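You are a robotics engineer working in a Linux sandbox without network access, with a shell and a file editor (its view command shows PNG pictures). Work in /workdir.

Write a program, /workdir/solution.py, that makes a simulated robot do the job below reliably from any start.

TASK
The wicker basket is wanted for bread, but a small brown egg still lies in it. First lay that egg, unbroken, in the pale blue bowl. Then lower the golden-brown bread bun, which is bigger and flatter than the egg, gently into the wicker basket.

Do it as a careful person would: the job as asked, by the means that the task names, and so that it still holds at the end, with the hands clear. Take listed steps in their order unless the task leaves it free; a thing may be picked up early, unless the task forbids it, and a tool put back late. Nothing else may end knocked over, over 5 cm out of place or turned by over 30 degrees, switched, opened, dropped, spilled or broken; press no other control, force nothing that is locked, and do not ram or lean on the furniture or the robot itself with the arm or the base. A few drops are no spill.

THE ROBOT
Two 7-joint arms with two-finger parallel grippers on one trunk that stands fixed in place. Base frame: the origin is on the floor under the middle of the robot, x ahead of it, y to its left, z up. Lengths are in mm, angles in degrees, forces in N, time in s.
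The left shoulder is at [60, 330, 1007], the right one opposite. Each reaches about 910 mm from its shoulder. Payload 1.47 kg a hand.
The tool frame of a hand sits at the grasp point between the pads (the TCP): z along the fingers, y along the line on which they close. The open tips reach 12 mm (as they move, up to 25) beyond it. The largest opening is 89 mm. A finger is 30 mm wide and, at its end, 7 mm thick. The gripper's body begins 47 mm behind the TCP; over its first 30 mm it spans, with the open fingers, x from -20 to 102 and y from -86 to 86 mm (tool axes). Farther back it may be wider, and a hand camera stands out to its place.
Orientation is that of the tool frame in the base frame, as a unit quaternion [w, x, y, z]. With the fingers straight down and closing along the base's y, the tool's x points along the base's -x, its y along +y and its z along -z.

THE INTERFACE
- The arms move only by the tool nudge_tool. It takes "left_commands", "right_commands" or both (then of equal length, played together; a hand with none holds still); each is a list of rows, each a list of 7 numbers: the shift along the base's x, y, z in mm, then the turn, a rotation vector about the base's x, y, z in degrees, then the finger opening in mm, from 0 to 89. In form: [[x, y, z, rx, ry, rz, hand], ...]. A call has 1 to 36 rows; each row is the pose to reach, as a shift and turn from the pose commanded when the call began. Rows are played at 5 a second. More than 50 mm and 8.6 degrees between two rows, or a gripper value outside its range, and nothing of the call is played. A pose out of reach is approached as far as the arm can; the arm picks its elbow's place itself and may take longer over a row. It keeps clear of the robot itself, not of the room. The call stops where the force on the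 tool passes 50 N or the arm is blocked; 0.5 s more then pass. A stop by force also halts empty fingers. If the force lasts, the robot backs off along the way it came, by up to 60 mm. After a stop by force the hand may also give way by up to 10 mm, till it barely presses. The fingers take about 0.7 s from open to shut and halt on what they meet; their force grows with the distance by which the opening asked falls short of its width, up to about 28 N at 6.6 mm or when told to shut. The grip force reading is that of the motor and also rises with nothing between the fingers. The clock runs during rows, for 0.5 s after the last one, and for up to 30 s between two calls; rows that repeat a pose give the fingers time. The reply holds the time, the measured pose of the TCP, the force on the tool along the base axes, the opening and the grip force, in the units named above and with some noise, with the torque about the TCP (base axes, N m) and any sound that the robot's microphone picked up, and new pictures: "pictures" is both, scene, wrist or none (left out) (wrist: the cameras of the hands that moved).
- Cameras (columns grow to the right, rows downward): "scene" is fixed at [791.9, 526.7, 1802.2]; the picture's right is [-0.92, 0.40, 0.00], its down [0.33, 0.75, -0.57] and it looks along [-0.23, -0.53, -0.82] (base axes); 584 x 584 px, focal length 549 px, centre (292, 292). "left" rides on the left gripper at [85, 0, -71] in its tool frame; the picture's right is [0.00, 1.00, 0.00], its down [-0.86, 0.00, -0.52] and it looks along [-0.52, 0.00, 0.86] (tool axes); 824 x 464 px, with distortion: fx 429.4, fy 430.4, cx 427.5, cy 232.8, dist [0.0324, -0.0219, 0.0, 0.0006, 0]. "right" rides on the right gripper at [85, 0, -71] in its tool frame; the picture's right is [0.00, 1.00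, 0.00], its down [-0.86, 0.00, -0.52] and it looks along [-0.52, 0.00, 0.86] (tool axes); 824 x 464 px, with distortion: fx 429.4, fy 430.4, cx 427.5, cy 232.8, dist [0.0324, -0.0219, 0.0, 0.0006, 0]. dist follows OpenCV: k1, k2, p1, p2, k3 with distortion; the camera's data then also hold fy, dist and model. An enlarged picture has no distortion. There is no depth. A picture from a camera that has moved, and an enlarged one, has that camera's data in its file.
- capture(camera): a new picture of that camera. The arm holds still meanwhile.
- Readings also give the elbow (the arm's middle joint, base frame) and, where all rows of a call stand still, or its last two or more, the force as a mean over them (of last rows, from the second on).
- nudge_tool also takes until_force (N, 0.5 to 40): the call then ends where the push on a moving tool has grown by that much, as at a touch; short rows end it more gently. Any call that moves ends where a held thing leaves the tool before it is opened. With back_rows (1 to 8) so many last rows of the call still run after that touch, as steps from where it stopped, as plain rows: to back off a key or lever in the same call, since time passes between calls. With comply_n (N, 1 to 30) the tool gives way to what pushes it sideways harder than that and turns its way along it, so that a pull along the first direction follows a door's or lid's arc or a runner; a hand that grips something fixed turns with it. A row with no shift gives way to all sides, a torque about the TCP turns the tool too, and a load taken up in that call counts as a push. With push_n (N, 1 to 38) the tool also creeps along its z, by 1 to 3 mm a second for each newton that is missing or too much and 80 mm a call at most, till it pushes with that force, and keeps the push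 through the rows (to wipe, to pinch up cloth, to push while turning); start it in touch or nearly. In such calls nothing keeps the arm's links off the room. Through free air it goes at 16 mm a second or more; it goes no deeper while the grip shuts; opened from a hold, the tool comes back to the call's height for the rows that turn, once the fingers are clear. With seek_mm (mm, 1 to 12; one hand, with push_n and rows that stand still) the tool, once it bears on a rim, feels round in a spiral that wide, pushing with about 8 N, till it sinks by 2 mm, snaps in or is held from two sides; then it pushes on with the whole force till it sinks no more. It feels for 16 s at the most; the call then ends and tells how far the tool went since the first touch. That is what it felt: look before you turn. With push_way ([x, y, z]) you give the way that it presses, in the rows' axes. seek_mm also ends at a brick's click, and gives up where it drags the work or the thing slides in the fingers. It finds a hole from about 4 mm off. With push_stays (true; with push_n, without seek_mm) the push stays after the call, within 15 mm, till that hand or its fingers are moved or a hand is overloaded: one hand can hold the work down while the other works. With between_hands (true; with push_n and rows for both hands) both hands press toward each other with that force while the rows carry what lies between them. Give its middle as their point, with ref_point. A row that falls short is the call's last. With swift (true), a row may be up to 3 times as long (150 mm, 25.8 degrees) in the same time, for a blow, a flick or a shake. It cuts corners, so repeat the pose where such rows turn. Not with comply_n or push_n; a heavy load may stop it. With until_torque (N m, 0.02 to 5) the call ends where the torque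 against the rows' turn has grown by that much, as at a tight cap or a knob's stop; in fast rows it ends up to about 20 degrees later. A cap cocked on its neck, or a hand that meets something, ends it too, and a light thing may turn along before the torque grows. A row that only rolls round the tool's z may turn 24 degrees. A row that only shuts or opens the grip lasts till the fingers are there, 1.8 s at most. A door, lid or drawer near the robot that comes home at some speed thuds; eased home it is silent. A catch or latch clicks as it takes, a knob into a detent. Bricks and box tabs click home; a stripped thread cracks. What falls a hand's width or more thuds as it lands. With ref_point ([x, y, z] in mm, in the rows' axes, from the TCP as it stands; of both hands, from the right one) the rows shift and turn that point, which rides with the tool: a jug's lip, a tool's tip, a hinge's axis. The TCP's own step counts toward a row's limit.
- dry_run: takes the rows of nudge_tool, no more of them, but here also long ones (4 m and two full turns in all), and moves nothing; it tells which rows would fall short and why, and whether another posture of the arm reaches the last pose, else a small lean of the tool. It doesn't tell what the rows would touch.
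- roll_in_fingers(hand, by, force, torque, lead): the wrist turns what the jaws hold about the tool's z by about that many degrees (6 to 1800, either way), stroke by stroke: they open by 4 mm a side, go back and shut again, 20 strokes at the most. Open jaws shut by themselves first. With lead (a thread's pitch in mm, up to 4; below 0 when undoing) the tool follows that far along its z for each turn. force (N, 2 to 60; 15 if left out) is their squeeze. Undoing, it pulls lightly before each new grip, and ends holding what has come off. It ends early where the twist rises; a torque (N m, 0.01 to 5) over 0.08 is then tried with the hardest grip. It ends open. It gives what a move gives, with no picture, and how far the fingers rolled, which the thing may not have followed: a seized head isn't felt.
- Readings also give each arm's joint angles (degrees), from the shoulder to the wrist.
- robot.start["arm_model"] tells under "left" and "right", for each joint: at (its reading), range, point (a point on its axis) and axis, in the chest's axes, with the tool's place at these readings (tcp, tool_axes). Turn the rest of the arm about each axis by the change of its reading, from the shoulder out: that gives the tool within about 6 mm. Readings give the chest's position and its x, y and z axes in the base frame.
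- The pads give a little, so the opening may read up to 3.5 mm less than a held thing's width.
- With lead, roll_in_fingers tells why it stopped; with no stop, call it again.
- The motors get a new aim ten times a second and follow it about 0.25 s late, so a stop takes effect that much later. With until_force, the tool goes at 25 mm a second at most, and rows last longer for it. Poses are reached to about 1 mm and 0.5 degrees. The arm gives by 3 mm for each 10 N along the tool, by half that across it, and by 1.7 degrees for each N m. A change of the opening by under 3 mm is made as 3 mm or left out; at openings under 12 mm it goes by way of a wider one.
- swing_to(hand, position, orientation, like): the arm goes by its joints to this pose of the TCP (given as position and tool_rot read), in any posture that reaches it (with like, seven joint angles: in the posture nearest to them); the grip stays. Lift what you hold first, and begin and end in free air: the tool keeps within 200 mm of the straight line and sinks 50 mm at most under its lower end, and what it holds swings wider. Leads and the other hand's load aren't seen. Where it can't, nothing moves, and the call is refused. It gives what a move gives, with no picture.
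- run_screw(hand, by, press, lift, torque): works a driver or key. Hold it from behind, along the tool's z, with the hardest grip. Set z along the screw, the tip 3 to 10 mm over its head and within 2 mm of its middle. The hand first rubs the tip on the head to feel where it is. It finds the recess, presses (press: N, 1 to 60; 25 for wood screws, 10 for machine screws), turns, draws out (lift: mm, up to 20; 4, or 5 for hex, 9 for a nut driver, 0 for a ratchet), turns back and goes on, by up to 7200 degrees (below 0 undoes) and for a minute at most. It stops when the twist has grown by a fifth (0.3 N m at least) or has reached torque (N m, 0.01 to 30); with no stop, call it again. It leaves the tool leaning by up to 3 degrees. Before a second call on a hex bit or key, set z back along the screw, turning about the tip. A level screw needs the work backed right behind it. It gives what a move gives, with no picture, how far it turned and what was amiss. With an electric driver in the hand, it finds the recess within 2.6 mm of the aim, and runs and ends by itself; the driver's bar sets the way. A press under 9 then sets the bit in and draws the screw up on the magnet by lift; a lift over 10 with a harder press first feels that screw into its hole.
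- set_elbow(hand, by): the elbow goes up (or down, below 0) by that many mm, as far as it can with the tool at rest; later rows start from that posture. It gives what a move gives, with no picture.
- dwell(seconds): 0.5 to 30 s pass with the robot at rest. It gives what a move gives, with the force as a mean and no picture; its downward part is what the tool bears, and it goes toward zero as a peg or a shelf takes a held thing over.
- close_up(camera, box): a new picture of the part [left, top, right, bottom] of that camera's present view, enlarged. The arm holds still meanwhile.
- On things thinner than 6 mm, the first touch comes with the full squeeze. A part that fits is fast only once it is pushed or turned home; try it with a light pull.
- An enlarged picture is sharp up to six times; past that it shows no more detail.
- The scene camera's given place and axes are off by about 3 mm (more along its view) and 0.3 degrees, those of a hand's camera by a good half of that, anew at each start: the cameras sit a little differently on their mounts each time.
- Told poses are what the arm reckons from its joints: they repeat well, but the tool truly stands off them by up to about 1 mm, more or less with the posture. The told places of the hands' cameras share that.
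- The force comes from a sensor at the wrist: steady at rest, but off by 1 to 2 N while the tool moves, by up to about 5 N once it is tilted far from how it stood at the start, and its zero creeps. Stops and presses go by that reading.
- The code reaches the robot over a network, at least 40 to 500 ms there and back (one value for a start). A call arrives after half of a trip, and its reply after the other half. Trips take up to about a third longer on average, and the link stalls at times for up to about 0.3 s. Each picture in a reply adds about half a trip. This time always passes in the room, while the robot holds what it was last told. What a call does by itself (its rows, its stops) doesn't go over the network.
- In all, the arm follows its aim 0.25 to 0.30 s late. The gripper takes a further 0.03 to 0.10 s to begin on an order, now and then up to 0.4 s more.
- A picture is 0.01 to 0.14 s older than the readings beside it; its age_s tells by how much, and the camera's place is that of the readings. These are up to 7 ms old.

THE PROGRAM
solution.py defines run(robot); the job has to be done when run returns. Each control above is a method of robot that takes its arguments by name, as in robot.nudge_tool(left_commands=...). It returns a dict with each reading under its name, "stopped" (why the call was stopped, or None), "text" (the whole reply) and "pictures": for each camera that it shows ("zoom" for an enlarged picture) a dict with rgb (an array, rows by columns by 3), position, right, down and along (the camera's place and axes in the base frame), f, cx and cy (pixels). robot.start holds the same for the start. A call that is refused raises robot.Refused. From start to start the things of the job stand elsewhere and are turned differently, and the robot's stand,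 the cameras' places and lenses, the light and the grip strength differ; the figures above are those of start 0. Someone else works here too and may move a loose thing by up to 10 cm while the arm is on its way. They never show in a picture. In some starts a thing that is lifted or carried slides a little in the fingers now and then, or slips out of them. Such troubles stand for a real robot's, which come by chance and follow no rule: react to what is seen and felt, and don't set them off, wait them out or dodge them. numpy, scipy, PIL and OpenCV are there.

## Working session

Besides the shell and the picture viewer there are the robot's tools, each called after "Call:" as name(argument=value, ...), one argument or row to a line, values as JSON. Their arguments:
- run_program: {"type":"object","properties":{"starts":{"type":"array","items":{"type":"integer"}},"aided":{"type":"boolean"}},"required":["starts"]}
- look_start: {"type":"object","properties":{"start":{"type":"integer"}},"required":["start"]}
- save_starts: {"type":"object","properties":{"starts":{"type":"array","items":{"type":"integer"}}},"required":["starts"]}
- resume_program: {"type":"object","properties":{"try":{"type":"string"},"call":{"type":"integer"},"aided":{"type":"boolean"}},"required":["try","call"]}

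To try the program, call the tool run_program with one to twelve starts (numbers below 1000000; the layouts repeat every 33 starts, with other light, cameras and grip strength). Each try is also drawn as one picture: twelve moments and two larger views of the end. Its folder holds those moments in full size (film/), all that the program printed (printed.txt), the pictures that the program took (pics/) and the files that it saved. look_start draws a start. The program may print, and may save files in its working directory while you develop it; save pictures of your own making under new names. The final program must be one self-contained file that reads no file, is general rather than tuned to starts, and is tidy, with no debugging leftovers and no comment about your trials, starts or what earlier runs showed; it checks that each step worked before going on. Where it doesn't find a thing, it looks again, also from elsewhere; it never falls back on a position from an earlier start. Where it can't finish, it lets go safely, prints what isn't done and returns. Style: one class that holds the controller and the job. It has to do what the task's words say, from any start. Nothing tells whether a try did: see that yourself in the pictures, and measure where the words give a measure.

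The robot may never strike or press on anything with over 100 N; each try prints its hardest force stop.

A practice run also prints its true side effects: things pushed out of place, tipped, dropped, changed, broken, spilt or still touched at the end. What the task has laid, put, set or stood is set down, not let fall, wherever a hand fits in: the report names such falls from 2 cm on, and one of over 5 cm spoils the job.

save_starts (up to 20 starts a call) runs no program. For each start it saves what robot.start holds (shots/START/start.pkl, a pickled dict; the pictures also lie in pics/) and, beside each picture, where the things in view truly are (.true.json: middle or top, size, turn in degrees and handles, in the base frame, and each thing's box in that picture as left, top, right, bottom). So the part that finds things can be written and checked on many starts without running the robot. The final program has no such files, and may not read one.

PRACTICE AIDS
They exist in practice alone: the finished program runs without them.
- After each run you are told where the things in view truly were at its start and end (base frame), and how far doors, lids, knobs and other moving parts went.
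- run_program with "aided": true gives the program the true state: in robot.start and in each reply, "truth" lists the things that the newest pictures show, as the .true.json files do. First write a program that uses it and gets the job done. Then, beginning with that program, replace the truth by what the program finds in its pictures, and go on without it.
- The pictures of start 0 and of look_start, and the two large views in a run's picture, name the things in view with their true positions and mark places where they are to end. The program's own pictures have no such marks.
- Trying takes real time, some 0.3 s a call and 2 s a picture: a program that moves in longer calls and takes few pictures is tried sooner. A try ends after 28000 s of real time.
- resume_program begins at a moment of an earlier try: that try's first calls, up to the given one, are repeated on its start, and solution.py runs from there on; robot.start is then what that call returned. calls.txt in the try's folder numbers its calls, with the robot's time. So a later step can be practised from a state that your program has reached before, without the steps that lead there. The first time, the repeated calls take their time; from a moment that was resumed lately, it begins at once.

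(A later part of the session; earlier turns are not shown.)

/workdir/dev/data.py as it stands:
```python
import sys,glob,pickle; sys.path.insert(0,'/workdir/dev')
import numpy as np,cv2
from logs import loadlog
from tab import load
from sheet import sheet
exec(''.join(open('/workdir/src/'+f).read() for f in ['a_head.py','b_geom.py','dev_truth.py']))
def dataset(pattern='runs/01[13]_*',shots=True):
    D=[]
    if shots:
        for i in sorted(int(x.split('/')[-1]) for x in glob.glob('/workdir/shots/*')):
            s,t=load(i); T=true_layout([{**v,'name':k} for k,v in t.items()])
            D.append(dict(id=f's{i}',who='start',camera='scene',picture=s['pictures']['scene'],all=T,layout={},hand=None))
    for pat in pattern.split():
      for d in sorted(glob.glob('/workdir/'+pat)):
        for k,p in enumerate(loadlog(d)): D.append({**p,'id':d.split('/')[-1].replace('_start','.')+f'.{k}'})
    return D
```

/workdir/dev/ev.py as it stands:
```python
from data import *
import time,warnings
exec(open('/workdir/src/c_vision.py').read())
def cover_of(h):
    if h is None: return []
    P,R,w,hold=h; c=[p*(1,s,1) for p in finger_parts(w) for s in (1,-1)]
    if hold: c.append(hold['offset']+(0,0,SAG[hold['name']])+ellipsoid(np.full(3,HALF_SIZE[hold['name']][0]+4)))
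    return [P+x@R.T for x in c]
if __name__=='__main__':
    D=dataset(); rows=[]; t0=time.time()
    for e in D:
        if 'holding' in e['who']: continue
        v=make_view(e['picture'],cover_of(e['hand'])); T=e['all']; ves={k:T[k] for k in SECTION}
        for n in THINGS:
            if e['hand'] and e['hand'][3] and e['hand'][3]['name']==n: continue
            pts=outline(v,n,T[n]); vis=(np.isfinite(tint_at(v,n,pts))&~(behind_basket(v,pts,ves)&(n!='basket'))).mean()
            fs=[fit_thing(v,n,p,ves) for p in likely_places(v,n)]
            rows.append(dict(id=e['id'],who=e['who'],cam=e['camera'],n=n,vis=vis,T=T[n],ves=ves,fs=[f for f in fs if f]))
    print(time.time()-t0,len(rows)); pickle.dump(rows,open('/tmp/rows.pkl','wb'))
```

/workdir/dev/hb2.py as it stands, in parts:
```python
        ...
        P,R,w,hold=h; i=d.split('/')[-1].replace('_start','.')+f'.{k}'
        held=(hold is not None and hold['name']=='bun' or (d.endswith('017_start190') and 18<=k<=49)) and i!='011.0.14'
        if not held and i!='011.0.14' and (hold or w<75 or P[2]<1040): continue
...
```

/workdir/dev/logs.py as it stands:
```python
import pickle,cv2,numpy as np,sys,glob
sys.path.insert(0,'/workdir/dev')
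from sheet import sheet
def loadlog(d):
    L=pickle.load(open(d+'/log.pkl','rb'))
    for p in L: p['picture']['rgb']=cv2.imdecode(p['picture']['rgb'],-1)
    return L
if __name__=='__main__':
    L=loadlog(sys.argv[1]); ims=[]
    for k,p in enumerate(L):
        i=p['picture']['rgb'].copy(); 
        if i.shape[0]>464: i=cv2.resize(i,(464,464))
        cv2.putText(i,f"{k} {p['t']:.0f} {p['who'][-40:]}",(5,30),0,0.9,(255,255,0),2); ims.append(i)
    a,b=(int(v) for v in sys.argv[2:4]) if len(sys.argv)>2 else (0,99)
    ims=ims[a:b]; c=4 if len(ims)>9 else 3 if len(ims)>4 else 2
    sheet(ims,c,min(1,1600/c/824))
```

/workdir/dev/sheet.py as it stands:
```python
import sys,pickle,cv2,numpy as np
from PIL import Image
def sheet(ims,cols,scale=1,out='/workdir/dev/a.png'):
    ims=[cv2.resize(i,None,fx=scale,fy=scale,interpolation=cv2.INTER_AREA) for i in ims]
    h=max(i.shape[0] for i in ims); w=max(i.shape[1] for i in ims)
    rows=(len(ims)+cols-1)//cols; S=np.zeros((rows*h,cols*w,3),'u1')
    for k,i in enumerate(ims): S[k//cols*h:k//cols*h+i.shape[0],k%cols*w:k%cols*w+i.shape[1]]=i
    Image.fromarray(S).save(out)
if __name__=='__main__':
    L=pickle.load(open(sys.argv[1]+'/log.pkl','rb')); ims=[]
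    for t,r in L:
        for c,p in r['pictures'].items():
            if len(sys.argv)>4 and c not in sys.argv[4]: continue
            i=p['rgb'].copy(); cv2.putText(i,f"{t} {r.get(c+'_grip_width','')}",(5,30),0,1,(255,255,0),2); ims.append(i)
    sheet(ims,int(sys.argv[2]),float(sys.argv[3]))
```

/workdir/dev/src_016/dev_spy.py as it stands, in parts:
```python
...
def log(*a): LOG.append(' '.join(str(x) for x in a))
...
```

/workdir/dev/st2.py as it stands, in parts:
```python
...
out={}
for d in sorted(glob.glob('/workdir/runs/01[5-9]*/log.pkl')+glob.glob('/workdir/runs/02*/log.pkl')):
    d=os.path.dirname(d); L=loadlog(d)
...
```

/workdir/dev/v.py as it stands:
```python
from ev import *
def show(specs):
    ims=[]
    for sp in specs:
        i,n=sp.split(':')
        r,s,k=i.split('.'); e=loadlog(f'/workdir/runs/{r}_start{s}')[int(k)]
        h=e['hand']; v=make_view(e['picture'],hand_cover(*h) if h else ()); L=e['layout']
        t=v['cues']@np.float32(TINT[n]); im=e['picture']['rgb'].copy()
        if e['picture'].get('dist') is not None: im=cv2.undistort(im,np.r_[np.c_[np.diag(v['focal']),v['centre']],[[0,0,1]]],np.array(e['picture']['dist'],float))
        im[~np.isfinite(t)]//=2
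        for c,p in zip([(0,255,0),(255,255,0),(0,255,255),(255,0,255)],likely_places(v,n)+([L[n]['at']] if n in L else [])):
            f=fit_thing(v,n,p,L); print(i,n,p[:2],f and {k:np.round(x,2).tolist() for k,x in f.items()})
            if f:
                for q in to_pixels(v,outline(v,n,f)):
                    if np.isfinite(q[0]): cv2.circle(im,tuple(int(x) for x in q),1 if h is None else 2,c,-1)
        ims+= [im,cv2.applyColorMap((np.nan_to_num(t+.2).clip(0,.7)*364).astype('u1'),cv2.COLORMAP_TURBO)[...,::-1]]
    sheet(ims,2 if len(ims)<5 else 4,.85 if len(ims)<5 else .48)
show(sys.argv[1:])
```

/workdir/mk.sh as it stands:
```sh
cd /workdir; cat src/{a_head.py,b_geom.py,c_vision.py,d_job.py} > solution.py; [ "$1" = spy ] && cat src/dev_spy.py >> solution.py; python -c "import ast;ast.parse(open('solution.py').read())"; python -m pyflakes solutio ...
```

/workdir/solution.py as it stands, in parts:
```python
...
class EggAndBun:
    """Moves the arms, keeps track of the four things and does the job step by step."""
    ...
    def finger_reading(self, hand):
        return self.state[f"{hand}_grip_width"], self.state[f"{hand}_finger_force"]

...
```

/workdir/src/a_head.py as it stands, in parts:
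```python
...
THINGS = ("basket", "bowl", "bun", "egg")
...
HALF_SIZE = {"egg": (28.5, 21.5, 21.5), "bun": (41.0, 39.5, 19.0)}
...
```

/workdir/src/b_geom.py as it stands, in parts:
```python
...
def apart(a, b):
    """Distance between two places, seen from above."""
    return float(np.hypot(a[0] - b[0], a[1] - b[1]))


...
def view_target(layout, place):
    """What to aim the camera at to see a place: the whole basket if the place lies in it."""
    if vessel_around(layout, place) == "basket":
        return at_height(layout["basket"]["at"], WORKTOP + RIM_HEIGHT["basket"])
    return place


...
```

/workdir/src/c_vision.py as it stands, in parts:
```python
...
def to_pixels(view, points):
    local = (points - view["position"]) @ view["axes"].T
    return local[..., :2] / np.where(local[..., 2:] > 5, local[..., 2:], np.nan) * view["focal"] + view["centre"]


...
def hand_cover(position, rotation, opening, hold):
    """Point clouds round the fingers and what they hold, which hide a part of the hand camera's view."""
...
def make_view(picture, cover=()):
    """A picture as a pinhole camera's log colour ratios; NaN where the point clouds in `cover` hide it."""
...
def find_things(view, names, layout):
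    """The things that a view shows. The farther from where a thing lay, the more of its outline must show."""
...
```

```bash
cd /workdir; cut -c1-260 runs/020_start352370/log.txt | sed -n 1,100p
```

```text
0.0 PIC0 look scene
       basket 748,-35 s0.92 e6 | bowl 635,-337 s1.00 e5 | bun 682,295 s0.50 e7 | egg 736,-4 s0.69 e6 t-13
4.7 locate>inspect>travel>park>swing l [340.3, 379.4, 1220.0] F[0.0, 0.1, -0.1] w88.8 f0.0 
8.2 locate>inspect>travel>swing r [545.8, -336.1, 1229.1] F[0.2, 0.5, -0.3] w88.8 f0.0 
9.9 locate>inspect>travel r [591.4, -336.5, 1153.2] F[0.1, 0.0, 0.0] w88.8 f0.0 
9.9 PIC1 locate>inspect>look right
       basket 747,-37 s0.26 e12 | bowl 636,-333 s1.00 e3
13.7 locate>inspect>travel r [692.9, -58.6, 1226.7] F[0.2, -0.4, -0.4] w88.8 f0.1 
13.7 PIC2 locate>inspect>look right
       basket 749,-32 s0.65 e5 | bowl 636,-332 s0.22 e9 | bun 684,299 s0.50 e5 | egg 738,-2 s1.00 e4 t14
15.4 locate>inspect>travel r [693.6, -55.7, 1226.0] F[0.1, -0.3, -0.3] w88.8 f0.0 
15.4 PIC3 locate>inspect>look right
       basket 749,-32 s0.67 e5 | bowl 636,-332 s0.24 e9 | bun 684,300 s0.52 e5 | egg 738,-2 s1.00 e4 t13
STALE take egg egg [ 29. -33.   0.]
19.1 take>take>approach>hover>travel r [765.1, -31.4, 1069.7] F[0.4, -0.1, -0.3] w58.0 f0.1 
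19.1 PIC4 take>take>approach>look right
       basket 750,-30 s0.46 e4 | egg 739,-1 s0.75 e3 t7 MOVED44
23.5 locate>inspect>travel r [591.5, -332.9, 1153.0] F[0.4, -0.3, 0.1] w58.0 f0.0 
23.5 PIC5 locate>inspect>look right
       basket 747,-38 s0.26 e12 | bowl 636,-333 s1.00 e3 | egg 739,-3 s0.15 e9 t-30
27.2 locate>inspect>travel r [688.6, -57.5, 1223.6] F[0.1, 0.0, -0.3] w58.0 f0.1 
27.2 PIC6 locate>inspect>look right
       basket 750,-32 s0.51 e5 | bowl 635,-334 s0.31 e7 | bun 685,300 s0.48 e5 | egg 739,-2 s0.97 e4 t15
29.0 locate>inspect>travel r [689.1, -58.9, 1223.6] F[-0.1, 0.0, -0.1] w58.0 f0.0 
29.0 PIC7 locate>inspect>look right
       basket 750,-32 s0.51 e5 | bowl 635,-334 s0.33 e7 | bun 684,300 s0.50 e5 | egg 738,-2 s1.00 e4 t14
33.4 take>take>approach>hover>travel r [731.0, -30.1, 1069.3] F[0.5, -0.5, 0.0] w58.0 f0.0 
33.4 PIC8 take>take>approach>look right
       basket 747,-25 s0.25 e6 | bun 685,298 s0.41 e4 | egg 738,-2 s1.00 e3 t14
38.4 take>take>approach r [735.3, -13.7, 993.4] F[0.1, -0.3, -0.1] w58.0 f0.1 
38.4 PIC9 take>take>approach>look right
       egg 739,-1 s1.00 e2 t14
42.4 take>take r [738.0, -4.2, 948.8] F[0.4, -0.4, 0.0] w58.0 f0.1 
43.8 take>take>set_fingers r [738.0, -4.2, 948.7] F[0.1, -0.3, -0.1] w52.8 f0.1 
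45.0 take>take>set_fingers r [738.0, -4.2, 948.7] F[0.1, -0.5, 0.1] w48.8 f0.2 
46.2 take>take>set_fingers r [738.0, -4.3, 948.7] F[0.2, -0.5, -0.3] w46.0 f0.0 
47.4 take>take>set_fingers r [738.0, -4.2, 948.8] F[0.2, -0.3, -0.1] w44.0 f18.1 
49.6 take>take r [737.0, -7.3, 963.5] F[0.5, -0.2, -0.8] w44.0 f18.5 
52.6 take>take>rise r [732.3, -29.3, 1069.9] F[0.4, -0.2, -0.3] w44.0 f17.7 
STALE set bowl bowl [57.  7.  0.]
55.5 set_down>set_down>approach>hover>travel r [718.0, -143.8, 1070.1] F[0.2, -0.7, 0.1] w42.8 f0.1 heard: crash | stopped in row 9 (right hand): the held thing left the tool; the commanded pose is now the measured one
58.1 locate>inspect>travel r [648.5, -326.3, 1153.4] F[0.2, -0.4, -0.2] w42.8 f0.1 
58.1 PIC10 locate>inspect>look right
       basket 747,-37 s0.29 e11 | bowl 636,-332 s0.68 e4 MOVED58 | egg 736,-1 s0.33 e6 t-2
60.0 locate>inspect>travel r [591.0, -332.3, 1153.2] F[-0.1, -0.1, -0.4] w42.8 f0.0 
60.0 PIC11 locate>inspect>look right
       basket 747,-38 s0.26 e12 | bowl 636,-333 s1.00 e3
63.7 locate>inspect>travel r [688.1, -58.3, 1223.9] F[-0.1, 0.1, 0.2] w42.8 f0.0 
63.7 PIC12 locate>inspect>look right
       basket 750,-33 s0.48 e5 | bowl 635,-334 s0.40 e6 | bun 684,299 s0.50 e5 | egg 738,1 s0.82 e4 t-2
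65.5 locate>inspect>travel r [694.6, -56.5, 1226.6] F[0.0, -0.5, -0.2] w42.8 f0.0 
65.5 PIC13 locate>inspect>look right
       basket 750,-33 s0.51 e5 | bowl 635,-334 s0.39 e6 | bun 684,299 s0.50 e5 | egg 738,2 s0.82 e4 t-2
69.8 take>take>approach>hover>travel r [730.9, -26.5, 1070.2] F[0.2, -0.5, -0.1] w57.6 f0.0 
69.8 PIC14 take>take>approach>look right
       basket 747,-26 s0.22 e6 | bun 685,297 s0.43 e4 | egg 738,2 s0.92 e3 t-1
74.7 take>take>approach r [734.4, -10.4, 993.7] F[0.0, -0.6, 0.1] w57.6 f0.1 
74.7 PIC15 take>take>approach>look right
       egg 738,2 s0.82 e2 t-1
78.7 take>take r [737.2, -0.4, 948.9] F[0.4, -0.5, -0.3] w57.6 f0.1 
80.1 take>take>set_fingers r [737.2, -0.4, 948.8] F[0.4, -0.5, -0.1] w52.8 f0.1 
81.3 take>take>set_fingers r [737.2, -0.4, 948.8] F[0.6, -0.4, -0.2] w49.6 f0.1 
82.5 take>take>set_fingers r [737.2, -0.4, 948.8] F[0.4, -0.5, -0.1] w45.6 f0.1 
83.7 take>take>set_fingers r [737.2, -0.4, 948.9] F[0.7, -0.4, -0.1] w42.8 f0.1 
84.9 take>take>set_fingers r [737.2, -0.3, 948.9] F[0.1, -0.8, -0.2] w42.8 f10.7 
87.1 take>take r [736.3, -3.6, 963.3] F[-0.1, -0.6, -0.3] w42.8 f10.5 
90.2 take>take>rise r [731.7, -26.1, 1069.3] F[0.3, -0.5, -0.5] w42.8 f10.7 
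95.6 set_down>set_down>approach>hover>travel r [637.3, -333.7, 1070.1] F[0.1, -0.4, -0.4] w42.8 f11.0 
95.6 PIC16 set_down>set_down>approach>look right
       bowl 634,-332 s0.57 e3
100.0 set_down>set_down>approach r [635.5, -332.6, 1000.0] F[0.1, -0.6, -0.1] w42.4 f10.5 
100.0 PIC17 set_down>set_down>approach>look right
       
102.7 set_down>set_down>rise r [635.3, -332.3, 1070.0] F[0.3, -0.6, -0.9] w42.8 f11.0 
104.9 set_down>set_down>locate>inspect>travel r [590.0, -331.8, 1153.0] F[0.4, -0.3, -0.8] w42.8 f11.0 
104.9 PIC18 set_down>set_down>locate>inspect>look right
       basket 747,-37 s0.26 e12 | bowl 707,-348 s0.76 e4 MOVED74
107.1 set_down>set_down>locate>inspect>travel r [662.2, -347.2, 1153.4] F[0.4, 0.1, -0.8] w42.8 f11.1 
107.1 PIC19 set_down>set_down>locate>inspect>look right
       basket 747,-37 s0.31 e10 | bowl 706,-348 s0.59 e4
110.1 set_down>set_down>approach>hover>travel r [706.4, -348.3, 1069.6] F[0.4, -0.7, 0.1] w42.4 f17.0 
110.1 PIC20 set_down>set_down>approach>look right
       bowl 704,-348 s0.59 e3
112.5 set_down>set_down>approach r [705.8, -348.2, 1036.7] F[0.2, -0.1, -1.2] w42.4 f8.1 stopped in row 6 (right hand): the held thing left the tool; the commanded pose is now the measured one
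114.1 set_down>set_down>rise r [705.7, -348.6, 1069.7] F[-0.1, -0.7, -0.3] w42.4 f8.3 
116.3 set_down>set_down>locate>inspect>travel r [659.6, -346.8, 1152.9] F[0.2, -0.3, -0.7] w42.4 f8.4 
116.3 PIC21 set_down>set_down>locate>inspect>look right
       basket 747,-37 s0.31 e10 | bowl 706,-348 s0.69 e4
119.2 set_down>set_down>approach>hover>travel r [706.3, -348.4, 1070.3] F[0.1, -0.4, 0.3] w42.4 f16.8 
119.2 PIC22 set_down>set_down>approach>look right
       bowl 704,-348 s0.55 e3
123.7 set_down>set_down>approach r [705.2, -347.6, 1000.0] F[0.0, -0.5, -0.1] w42.4 f16.4 
123.7 PIC23 set_down>set_down>approach>look right
       bowl 703,-348 s0.43 e3
126.5 set_down>set_down>lower_to_rest r [704.1, -348.0, 971.3] F[-0.3, -0.7, 0.3] w42.4 f16.7 
132.3 set_down>set_down>lower_to_rest r [704.6, -348.5, 953.9] F[0.5, -0.5, 0.7] w42.4 f16.8 stopped in row 26 (right hand): the force on the tool changed by as much as was asked; the commanded pose now lies on the row's line, as far along as the tool got
133.7 set_down>set_down>let_go>set_fingers r [704.6, -348.5, 953.8] F[0.2, -0.2, 0.0] w52.4 f0.0 
136.9 set_down>set_down>let_go>rise r [703.7, -347.7, 1070.0] F[0.0, -0.2, -0.3] w52.4 f0.0 
139.1 locate>inspect>travel r [658.6, -347.0, 1153.5] F[-0.3, 0.1, 0.0] w52.4 f0.1 
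139.1 PIC24 locate>inspect>look right
```

View /workdir/runs/020_start352370/film.png

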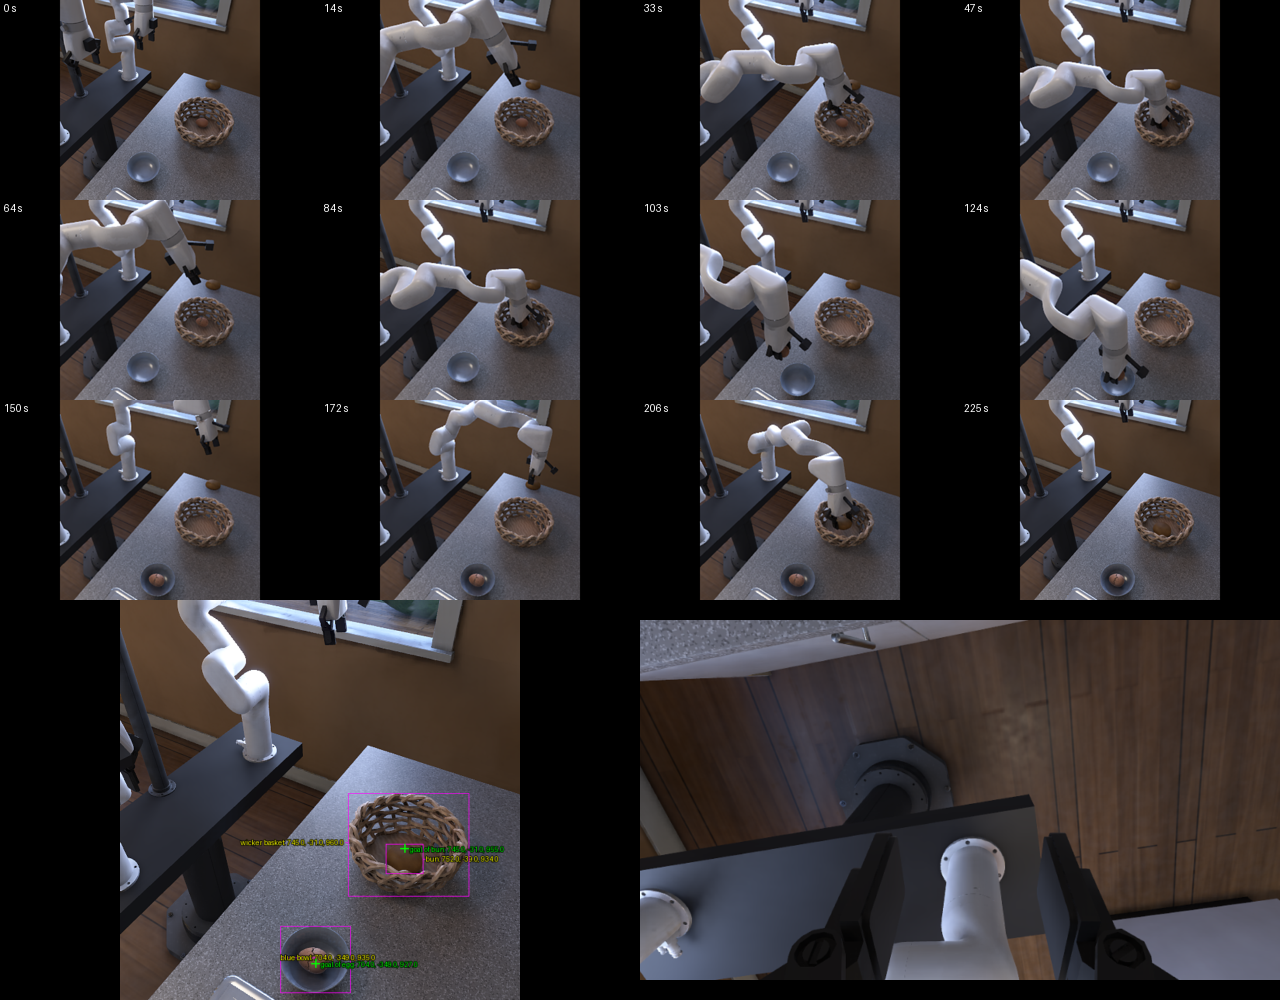

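```bash
cd /workdir; python - <<'EOF'
import glob,re,collections
C=collections.Counter()
for f in sorted(glob.glob('runs/01[5-9]*/log.txt')+glob.glob('runs/020*/log.txt')):
    L=[l for l in open(f) if re.search(r' w[\d.]+ f',l)]; n=0; out=[]
    for k,l in enumerate(L):
        w,fo=map(float,re.search(r' w([\d.]+) f([\d.]+)',l).groups())
        if 'take>set_fingers' in l and w<60:
            n+=1
            if fo>10:
                ws=[]
                for m in L[k:]:
                    if 'let_go' in m or 'locate' in m: break
                    ws.append(tuple(map(float,re.search(r' w([\d.]+) f([\d.]+)',m).groups())))
                C[(n,w,round(min(a for a,b in ws)*2)/2)]+=1
                if n!=5 or min(b for a,b in ws)<14 or w>42.9: print(f.split('/')[1],n,ws)
                n=0
for k in sorted(C): print(k,C[k],end='; ')
EOF
echo; grep -n -A22 "take>take>set_fingers.*w[67][0-9]" runs/020_start596288/log.txt | cut -c1-240 | head -40; python dev/logs.py runs/020_start352370 9 17
```

```text
015_start132 4 [(42.3, 17.3), (42.3, 17.3), (42.3, 16.8), (42.3, 17.5), (42.3, 17.0), (42.3, 16.6), (42.3, 17.0)]
015_start133 4 [(42.2, 18.1), (42.2, 17.4), (42.2, 17.5), (42.2, 17.5), (42.2, 17.4), (42.2, 17.3), (42.2, 17.1)]
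015_start136 4 [(42.1, 17.3), (42.1, 17.5), (42.1, 17.1), (41.3, 15.8), (41.3, 16.0), (41.3, 15.5), (41.3, 15.7)]
015_start139 4 [(42.1, 17.4), (42.1, 17.4), (41.6, 15.9), (41.6, 16.4), (41.6, 16.8), (41.6, 17.0), (41.6, 16.8)]
015_start144 4 [(42.2, 15.6), (41.4, 16.9), (41.4, 16.4), (41.0, 15.2), (41.0, 16.1), (41.0, 16.0), (41.0, 16.0), (41.0, 16.0)]
015_start146 4 [(42.0, 17.6), (42.0, 17.6), (42.0, 17.8), (42.0, 17.8), (42.0, 17.8), (42.0, 17.3), (42.0, 17.7)]
015_start150 4 [(42.5, 17.9), (42.5, 17.2), (42.5, 17.5), (41.6, 15.6), (41.6, 15.9), (41.6, 16.1), (41.6, 15.8)]
015_start151 4 [(42.4, 17.7), (42.4, 17.7), (42.4, 18.2), (42.4, 17.9), (42.4, 17.5), (42.4, 17.6), (42.4, 17.3)]
015_start152 3 [(43.9, 18.1), (43.9, 18.2), (43.9, 18.1), (43.9, 17.6), (43.9, 18.4), (43.9, 18.0), (43.9, 18.5)]
015_start160 4 [(42.0, 18.1), (42.0, 18.3), (42.0, 18.1), (42.0, 18.6), (42.0, 18.3), (42.0, 18.7), (42.0, 17.7)]
015_start162 4 [(42.0, 17.0), (42.0, 17.6), (42.0, 17.7), (42.0, 17.5), (42.0, 17.3), (42.0, 17.9), (42.0, 17.5), (42.0, 17.3)]
015_start164 4 [(41.9, 16.6), (41.9, 16.3), (41.9, 16.5), (41.9, 16.4), (41.9, 15.9), (41.9, 16.1), (41.9, 16.8)]
016_start171 4 [(43.9, 17.8), (43.9, 17.1), (43.9, 17.2), (43.9, 17.1), (43.9, 17.3), (43.9, 17.2), (43.9, 17.5), (43.9, 17.6)]
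017_start194 6 [(42.0, 21.2), (42.0, 20.3), (42.0, 20.9), (42.0, 21.1), (42.0, 20.9), (42.0, 21.3), (42.0, 21.0)]
017_start200 6 [(42.2, 20.8), (42.2, 21.7), (42.2, 20.9), (41.5, 19.9), (41.5, 20.5), (41.5, 20.7), (41.5, 20.5)]
020_start209623 5 [(43.1, 18.7), (43.1, 18.5), (43.1, 18.5), (43.1, 19.0)]
020_start234658 5 [(43.1, 18.2), (43.1, 17.3), (43.1, 18.4), (43.1, 17.9)]
020_start352370 4 [(44.0, 18.1), (44.0, 18.5), (44.0, 17.7), (42.8, 0.1)]
020_start352370 5 [(42.8, 10.7), (42.8, 10.5), (42.8, 10.7), (42.8, 11.0), (42.4, 10.5), (42.8, 11.0)]
(3, 43.9, 44.0) 1; (4, 41.9, 42.0) 1; (4, 42.0, 42.0) 3; (4, 42.1, 41.5) 2; (4, 42.2, 41.0) 1; (4, 42.2, 42.0) 1; (4, 42.3, 42.5) 1; (4, 42.4, 42.5) 1; (4, 42.5, 41.5) 1; (4, 43.9, 44.0) 1; (4, 44.0, 43.0) 1; (5, 41.5, 41.5) 1; (5, 41.7, 41.0) 1; (5, 41.9, 41.0) 1; (5, 41.9, 42.0) 2; (5, 42.0, 41.0) 2; (5, 42.0, 41.5) 2; (5, 42.0, 42.0) 13; (5, 42.1, 42.0) 4; (5, 42.2, 41.5) 1; (5, 42.2, 42.0) 3; (5, 42.3, 41.0) 1; (5, 42.3, 42.5) 1; (5, 42.4, 41.0) 1; (5, 42.4, 41.5) 1; (5, 42.4, 42.0) 1; (5, 42.4, 42.5) 8; (5, 42.5, 41.5) 1; (5, 42.5, 42.5) 8; (5, 42.8, 42.0) 1; (5, 42.8, 42.5) 1; (5, 42.9, 42.5) 1; (5, 43.1, 43.0) 2; (6, 42.0, 42.0) 1; (6, 42.2, 41.5) 1; 
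101:139.6 take>take>set_fingers l [602.4, 338.9, 933.8] F[0.7, -0.2, 1.1] w68.4 f1.0 
102-139.6 PIC26 take>take>holding left
103-141.8 take>take l [601.8, 338.6, 948.3] F[-0.2, 0.1, 0.0] w68.0 f0.0 
104-145.0 take>take>rise l [601.9, 339.0, 1070.0] F[0.0, 0.2, -0.2] w68.0 f0.1 
105-145.0 PIC27 take>take>holding left
106-148.7 locate>inspect>travel l [579.2, 37.3, 1230.5] F[0.1, 0.2, -0.2] w68.0 f0.1 
107-148.7 PIC28 locate>inspect>look left
108-       basket 618,18 s0.72 e4 | bowl 630,-250 s0.54 e5 | bun 594,338 s0.40 e5 | egg 628,-252 s0.67 e5 t6
109-152.6 locate>inspect>travel l [557.5, 337.7, 1148.1] F[-0.1, 0.2, 0.1] w68.0 f0.1 
110-152.6 PIC29 locate>inspect>look left
111-       bun 595,343 s0.65 e4
112-158.2 take>take>approach>hover>travel l [594.6, 342.4, 1069.8] F[0.0, 0.1, 0.3] w88.8 f0.0 
113-158.2 PIC30 take>take>approach>look left
114-       bun 593,343 s0.50 e3
115-163.7 take>take>approach l [592.7, 342.6, 978.5] F[0.1, -0.1, -0.2] w88.8 f0.0 
116-163.7 PIC31 take>take>approach>look left
117-       bun 593,342 s0.41 e3
118-167.5 take>take l [593.1, 340.6, 933.3] F[0.0, 0.3, 0.1] w88.8 f0.0 
119-168.9 take>take>set_fingers l [593.1, 340.6, 933.4] F[0.3, 0.2, 0.0] w80.0 f0.3 
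120:170.3 take>take>set_fingers l [593.1, 340.5, 933.5] F[0.5, 0.3, 0.4] w68.4 f0.8 
121-170.3 PIC32 take>take>holding left
122-172.4 take>take l [593.3, 341.0, 948.8] F[0.0, 0.3, -0.6] w68.0 f0.8 
123-175.6 take>take>rise l [593.2, 340.8, 1070.2] F[0.0, 0.2, -0.2] w68.0 f0.6 
124-175.6 PIC33 take>take>holding left
125-STALE set basket basket [-73.   3.   0.]
126-181.5 set_down>set_down>approach>hover>travel l [544.5, 20.4, 1130.6] F[0.1, 0.5, -0.6] w68.0 f0.2 
127-181.5 PIC34 set_down>set_down>approach>holding left
128-181.5 PIC35 set_down>set_down>approach>look left
129-       
130-181.5 PIC36 set_down>set_down>holding left
131-184.6 set_down>set_down>locate>inspect>travel l [507.5, 44.0, 1230.4] F[-0.2, 0.5, -0.5] w68.0 f0.3 
132-184.6 PIC37 set_down>set_down>locate>inspect>look left
133-       
134-184.6 PIC38 set_down>set_down>locate>places_to_search scene
135-       basket 622,15 s0.67 e5 MOVED77 | bowl 631,-254 s0.89 e4 | egg 628,-257 s0.74 e4 t20
136-187.2 set_down>set_down>locate>inspect>travel l [582.5, 35.9, 1230.1] F[-0.4, 0.2, -0.5] w68.0 f0.4 
137-187.2 PIC39 set_down>set_down>locate>inspect>look left
138-       basket 620,17 s0.52 e5 | bowl 630,-250 s0.60 e5 | egg 627,-252 s0.65 e5 t1
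139-190.2 set_down>set_down>approach>hover>travel l [620.4, 14.1, 1130.2] F[0.0, 0.5, -0.4] w68.0 f0.1 
140-190.2 PIC40 set_down>set_down>approach>holding left
```

View /workdir/dev/a.png

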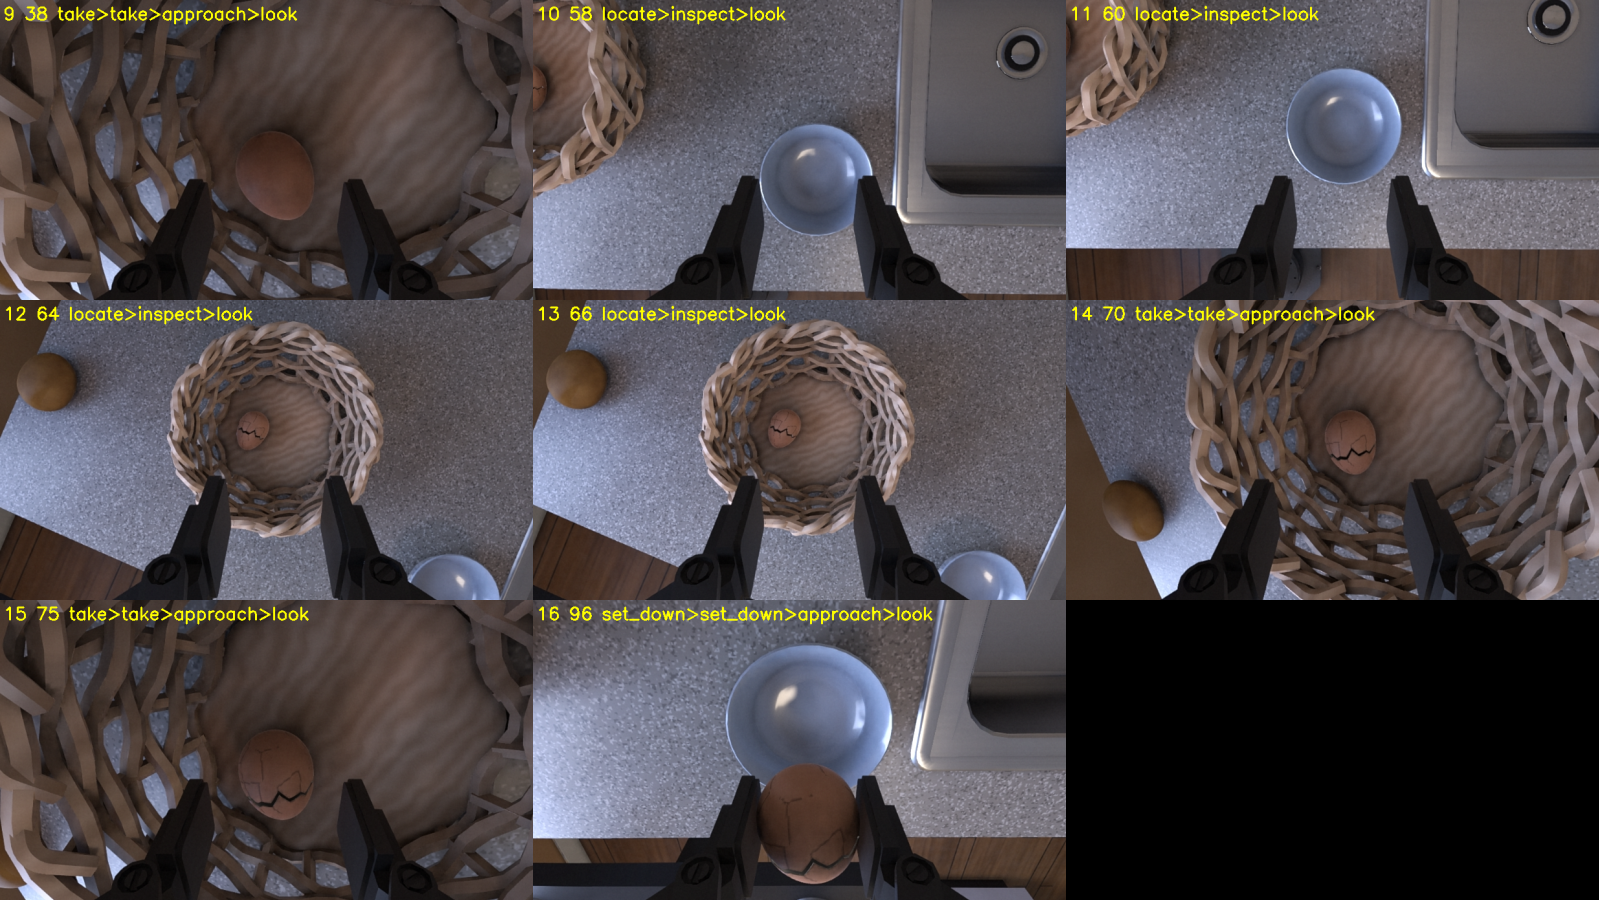

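```bash
cd /workdir; grep "take>set_fingers" runs/017_start194/log.txt runs/017_start200/log.txt | cut -c1-200 | head -16; grep -B12 -m1 "take>take>set_fingers.*w[78][0-9]" runs/020_start596288/log.txt | cut -c1-150; cd dev; python v.py 020.596288.24:bun 020.596288.25:bun 020.596288.30:bun 020.596288.31:bun; cd ..
bash mk.sh spy; cat >> solution.py <<'EOF'

_sf=EggAndBun.set_fingers
def sf(s,hand,o):
    _sf(s,hand,o)
    if s.hold and s.hold['name']=='egg' and s.finger_reading(hand)[1]>10 and o<45 and not hasattr(s,'did'):
        s.did=1; print(o,s.finger_reading(hand),[k for k in s.state if not k.startswith(('left','right'))])
        for k in (1,2,3):
            _sf(s,hand,o-3.1*k); print(round(o-3.1*k,1),s.finger_reading(hand),'heard' in s.state['text'])
EggAndBun.set_fingers=sf
STEPS=STEPS[:1]
EOF
```

```text
runs/017_start194/log.txt:35.9 take>set_fingers r [734.7, -3.1, 948.8] F[0.0, -0.7, 0.5] w52.8 f0.0 
runs/017_start194/log.txt:37.5 take>set_fingers r [734.7, -3.1, 948.9] F[0.1, -0.7, 0.6] w49.9 f0.0 
runs/017_start194/log.txt:39.3 take>set_fingers r [734.7, -3.1, 948.9] F[-0.1, -0.9, 0.5] w46.0 f0.1 
runs/017_start194/log.txt:40.9 take>set_fingers r [734.7, -3.2, 948.9] F[0.1, -1.0, 0.6] w42.8 f0.1 
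runs/017_start194/log.txt:42.6 take>set_fingers r [734.7, -3.1, 948.9] F[0.0, -0.7, 0.7] w42.0 f6.1 
runs/017_start194/log.txt:44.5 take>set_fingers r [734.7, -3.2, 948.9] F[0.0, -1.0, 0.7] w42.0 f21.2 
runs/017_start194/log.txt:109.0 take>set_fingers l [687.0, 302.3, 933.0] F[0.1, 0.4, 0.0] w80.0 f0.0 
runs/017_start194/log.txt:111.3 take>set_fingers l [687.0, 302.3, 933.1] F[0.2, 0.3, 0.2] w68.4 f0.6 
runs/017_start200/log.txt:39.0 take>set_fingers r [691.8, -92.6, 948.9] F[-0.1, 0.2, 0.2] w52.7 f0.1 
runs/017_start200/log.txt:40.3 take>set_fingers r [691.8, -92.6, 948.9] F[-0.1, 0.2, 0.2] w50.0 f0.0 
runs/017_start200/log.txt:41.6 take>set_fingers r [691.8, -92.6, 948.9] F[0.0, 0.1, 0.1] w45.9 f0.1 
runs/017_start200/log.txt:43.0 take>set_fingers r [691.8, -92.5, 949.0] F[-0.2, 0.6, 0.5] w42.8 f0.8 
runs/017_start200/log.txt:49.2 take>set_fingers r [691.3, -92.5, 949.1] F[0.1, 0.1, -0.2] w42.2 f5.9 
runs/017_start200/log.txt:50.5 take>set_fingers r [691.3, -92.5, 949.1] F[-0.1, 0.0, 0.1] w42.2 f20.8 
runs/017_start200/log.txt:106.2 take>set_fingers l [818.9, 281.4, 936.3] F[-0.1, 0.3, 0.5] w79.9 f0.2 
runs/017_start200/log.txt:107.7 take>set_fingers l [818.8, 281.4, 936.4] F[0.1, 0.2, 0.7] w68.3 f1.0 
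119.7 PIC22 locate>inspect>look left
       bun 604,351 s0.77 e4 MOVED80
121.5 locate>inspect>travel l [559.2, 348.0, 1148.1] F[-0.3, 0.0, -0.1] w88.8 f0.0 
121.5 PIC23 locate>inspect>look left
       bun 605,350 s0.69 e4
127.1 take>take>approach>hover>travel l [604.5, 348.7, 1070.1] F[-0.2, 0.1, -0.1] w88.8 f0.2 
127.1 PIC24 take>take>approach>look left
       bun 603,350 s0.52 e3
132.6 take>take>approach l [602.9, 348.0, 977.9] F[0.1, 0.2, -0.1] w88.8 f0.0 
132.6 PIC25 take>take>approach>look left
       bun 602,340 s0.79 e2
136.5 take>take l [602.3, 338.8, 933.3] F[0.3, 0.1, 0.5] w88.8 f0.0 
138.2 take>take>set_fingers l [602.3, 338.8, 933.5] F[0.3, 0.0, 0.7] w80.0 f0.8 
020.596288.24 bun [606. 340.] {'at': [602.7, 349.6, 929.0], 'half': [40.57, 37.29], 'turn': -84.84, 'match': 0.72, 'score': 0.52, 'error': 3.06, 'ground': -0.18000000715255737}
020.596288.24 bun [465. 265.] None
020.596288.24 bun [465. 367.] None
020.596288.24 bun [604.60326298 349.92328194] {'at': [602.78, 349.55, 929.0], 'half': [40.73, 37.39], 'turn': -83.26, 'match': 0.71, 'score': 0.5, 'error': 3.1, 'ground': -0.18000000715255737}
020.596288.25 bun [606. 337.] {'at': [601.72, 340.03, 929.0], 'half': [36.84, 30.56], 'turn': -14.67, 'match': 0.86, 'score': 0.74, 'error': 2.37, 'ground': -0.14000000059604645}
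020.596288.25 bun [684. 415.] {'at': [679.02, 423.25, 929.0], 'half': [41.3, 39.32], 'turn': -1.67, 'match': 0.31, 'score': 0.05, 'error': 8.87, 'ground': -0.18000000715255737}
020.596288.25 bun [549. 418.] {'at': [557.63, 422.85, 929.0], 'half': [42.47, 38.34], 'turn': 7.93, 'match': 0.33, 'score': 0.07, 'error': 8.0, 'ground': -0.17000000178813934}
020.596288.25 bun [602.69764427 349.59501903] {'at': [601.96, 339.9, 929.0], 'half': [36.82, 30.74], 'turn': -14.62, 'match': 0.89, 'score': 0.79, 'error': 2.39, 'ground': -0.14000000059604645}
020.596288.30 bun [594. 334.] {'at': [592.8, 343.13, 929.0], 'half': [40.55, 37.1], 'turn': -82.05, 'match': 0.69, 'score': 0.48, 'error': 3.1, 'ground': -0.17000000178813934}
020.596288.30 bun [465. 271.] None
020.596288.30 bun [465. 361.] None
020.596288.30 bun [594.74371514 343.23757143] {'at': [592.84, 343.11, 929.0], 'half': [40.59, 37.01], 'turn': -81.25, 'match': 0.71, 'score': 0.5, 'error': 3.1, 'ground': -0.17000000178813934}
020.596288.31 bun [594. 331.] {'at': [593.15, 342.15, 929.0], 'half': [40.17, 36.27], 'turn': -78.76, 'match': 0.64, 'score': 0.41, 'error': 2.68, 'ground': -0.17000000178813934}
020.596288.31 bun [675. 412.] {'at': [675.97, 422.51, 929.0], 'half': [41.61, 39.07], 'turn': -1.99, 'match': 0.34, 'score': 0.05, 'error': 8.89, 'ground': -0.18000000715255737}
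020.596288.31 bun [546. 415.] {'at': [557.8, 422.42, 929.0], 'half': [42.3, 38.47], 'turn': 6.15, 'match': 0.28, 'score': 0.05, 'error': 8.59, 'ground': -0.15000000596046448}
020.596288.31 bun [592.83690575 343.11250561] {'at': [593.21, 342.16, 929.0], 'half': [39.95, 36.39], 'turn': -81.82, 'match': 0.64, 'score': 0.41, 'error': 2.71, 'ground': -0.17000000178813934}
```

View /workdir/dev/a.png

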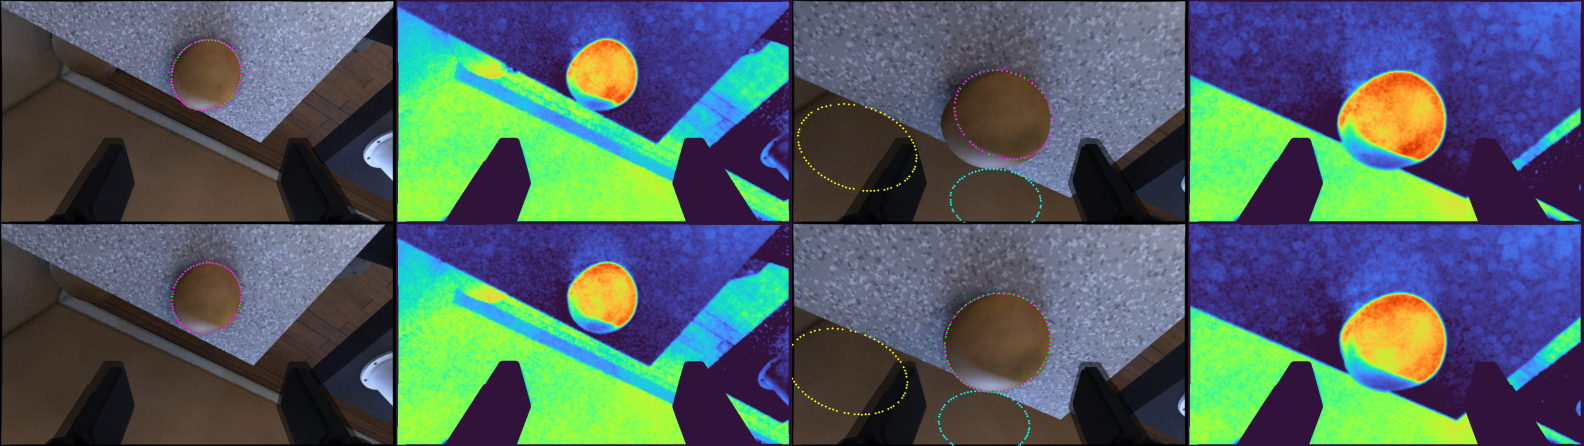

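Call:
run_program(
  starts=[194,200,160,132],
  aided=true,
)

```text
start 194: the program ran to its end; ended at 92 s after 38 calls; force stops 0; side effects: none; picture: runs/021_start194/film.png
truly, at the start (base frame, mm): egg middle [735.0, -2.0, 935.0], turned -83.0 degrees; blue bowl middle [634.0, -333.0, 935.0], turned 57.0 degrees; bun middle [681.0, 302.0, 928.0]; wicker basket middle [745.0, -30.0, 960.0], turned 180.0 degrees
truly, at the end (base frame, mm): egg middle [629.0, -336.0, 941.0], turned -84.0 degrees; blue bowl middle [634.0, -333.0, 935.0], turned 57.0 degrees; bun middle [681.0, 302.0, 928.0]; wicker basket middle [745.0, -30.0, 960.0], turned 180.0 degrees
35.5 (42.0, 20.9) ['stopped', 'text', 'clock', 'chest position', 'chest axes', 'truth', 'pictures']
32.4 (42.0, 21.0) False
29.3 (42.0, 21.0) False
26.2 (42.0, 20.3) False
Done: the egg lies in the bowl.

start 200: the program ran to its end; ended at 84 s after 43 calls; force stops 0; side effects: none; picture: runs/021_start200/film.png
truly, at the start (base frame, mm): egg middle [690.0, -90.0, 935.0], turned -83.0 degrees; blue bowl middle [541.0, -354.0, 935.0], turned 52.0 degrees; bun middle [817.0, 279.0, 928.0]; wicker basket middle [700.0, -118.0, 960.0], turned 180.0 degrees
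truly, at the end (base frame, mm): egg middle [534.0, -358.0, 941.0], turned -106.0 degrees; blue bowl middle [541.0, -354.0, 935.0], turned 52.0 degrees; bun middle [817.0, 279.0, 928.0]; wicker basket middle [700.0, -118.0, 960.0], turned 180.0 degrees
35.5 (42.2, 21.1) ['stopped', 'text', 'clock', 'chest position', 'chest axes', 'truth', 'pictures']
32.4 (42.2, 21.7) False
29.3 (42.2, 20.9) False
26.2 (42.2, 21.2) False
Done: the egg lies in the bowl.

start 160: the program ran to its end; ended at 142 s after 65 calls; force stops 0; side effects: none; picture: runs/021_start160/film.png
truly, at the start (base frame, mm): egg middle [826.0, 48.0, 935.0], turned -83.0 degrees; blue bowl middle [819.0, -223.0, 935.0], turned -161.0 degrees; bun middle [869.0, 341.0, 928.0]; wicker basket middle [836.0, 20.0, 960.0], turned -180.0 degrees
truly, at the end (base frame, mm): egg middle [817.0, -224.0, 941.0], turned -92.0 degrees; blue bowl middle [819.0, -223.0, 935.0], turned -161.0 degrees; bun middle [869.0, 341.0, 928.0]; wicker basket middle [844.0, 10.0, 960.0], turned 169.0 degrees
truly, parts that move: tap spout turns from 0 (shut) to 60 (open) degrees: 0 at the start, 0 to 0 on the way, 0 at the end
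39.0 (42.0, 18.9) ['stopped', 'text', 'clock', 'chest position', 'chest axes', 'truth', 'pictures']
35.9 (42.0, 18.3) False
32.8 (42.0, 24.7) False
29.7 (42.0, 24.4) False
Done: the egg lies in the bowl.

start 132: the program ran to its end; ended at 71 s after 36 calls; force stops 0; side effects: none; picture: runs/021_start132/film.png
truly, at the start (base frame, mm): egg middle [661.0, 46.0, 935.0], turned -86.0 degrees; blue bowl middle [706.0, -309.0, 935.0], turned 153.0 degrees; bun middle [788.0, 275.0, 928.0]; wicker basket middle [668.0, 20.0, 960.0], turned 180.0 degrees
truly, at the end (base frame, mm): egg middle [698.0, -313.0, 941.0], turned -89.0 degrees; blue bowl middle [706.0, -309.0, 935.0], turned 153.0 degrees; bun middle [788.0, 275.0, 928.0]; wicker basket middle [668.0, 20.0, 960.0], turned 180.0 degrees
39.0 (42.3, 16.9) ['stopped', 'text', 'clock', 'chest position', 'chest axes', 'truth', 'pictures']
35.9 (42.3, 17.1) False
32.8 (42.3, 22.5) False
29.7 (42.3, 22.2) False
Done: the egg lies in the bowl.
```

```bash
cd /workdir/dev; cat > st3.py <<'EOF'
# replay the near views of the bun and the egg; compare with the last view from above
from ev import *
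import glob,os
from multiprocessing import Pool
def one(d):
    cv2.setNumThreads(1); d=os.path.dirname(d); L=loadlog(d); out=[]; ref={}
    for k,e in enumerate(L):
        h=e['hand']
        if h is None or 'holding' in e['who'] or h[3] or (d.endswith('017_start190') and k>18): continue
        i=d.split('/')[-1].replace('_start','.')+f'.{k}'
        v=make_view(e['picture'],hand_cover(*h)); nxt=L[min(k+1,len(L)-1)]['layout']
        if 'inspect' in e['who']:
            f=find_things(v,THINGS,e['layout'])
            for n in HALF_SIZE:
                if n in nxt and np.hypot(*(to_pixels(v,view_target(nxt,nxt[n]['at']))-(425,195)))<70:
                    if n in f: ref[n]=f[n]['at']
                    out.append(('above',n,i,f.get(n),0))
        elif 'take' in e['who']:
            n='egg' if h[2]<75 else 'bun'
            if n not in ref or apart(e['layout'][n]['at'],ref[n])>15: continue
            f=find_things(v,[n],e['layout']).get(n); out.append(('near' if h[0][2]<1040 else 'hover',n,i,f,apart(f['at'],ref[n]) if f else 99))
    return out
if __name__=='__main__':
    R=sum(Pool(4).map(one,sorted(glob.glob('/workdir/runs/01[5-9]*/log.pkl')+glob.glob('/workdir/runs/020*/log.pkl'))),[])
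    for n in HALF_SIZE:
        for w in ('above','hover','near'):
            r=[x for x in R if x[:2]==(w,n)]; g=[x for x in r if x[3]]
            print(n,w,len(r),'missed',[x[2] for x in r if not x[3]],'radius',np.percentile([np.mean(x[3]['half']) for x in g],[0,3,50,97,100]).round(1),'oval',np.percentile([-np.diff(x[3]['half'])/2 for x in g],[0,50,97,100]).round(1),'score',np.percentile([x[3]['score'] for x in g],[0,5]).round(2),'off',np.percentile([x[4] for x in g],[50,90]).round(1),[(x[2],round(x[4],1)) for x in sorted(g,key=lambda x:-x[4])[:3]])
EOF
nproc; time python st3.py
```

```text
2
egg above 266 missed [] radius [24.4 24.6 25.  25.7 26. ] oval [2.5 3.4 3.9 4.1] score [0.82 0.97] off [0. 0.] [('015.132.2', 0), ('015.132.7', 0), ('015.133.2', 0)]
egg hover 74 missed [] radius [23.8 24.  24.6 25.1 25.6] oval [2.1 3.  3.3 4. ] score [0.92 1.  ] off [0.9 1.8] [('017.196.6', 2.7), ('017.188.4', 2.7), ('015.133.3', 2.6)]
egg near 73 missed [] radius [23.2 23.5 24.2 25.  26.1] oval [1.6 2.7 3.  4.4] score [0.82 1.  ] off [1. 2.] [('017.196.7', 4.0), ('017.188.5', 3.2), ('015.150.4', 2.5)]
bun above 181 missed [] radius [39.2 39.4 39.9 40.5 40.6] oval [0.3 1.5 1.9 2.1] score [0.65 0.82] off [0. 0.] [('015.132.9', 0), ('015.132.16', 0), ('015.133.9', 0)]
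bun hover 74 missed [] radius [38.8 38.9 39.8 40.8 41.2] oval [0.3 1.4 1.7 1.8] score [0.5  0.56] off [0.8 1.9] [('015.133.10', 4.5), ('018.10010.13', 3.5), ('020.760004.24', 2.5)]
bun near 74 missed [] radius [33.8 38.3 39.7 41.2 41.6] oval [0.6 1.4 2.  3. ] score [0.41 0.44] off [1.1 2.1] [('020.596288.25', 10.4), ('015.133.11', 3.7), ('015.150.11', 3.5)]
real	2m22.989s
user	4m38.059s
sys	0m2.229s
```

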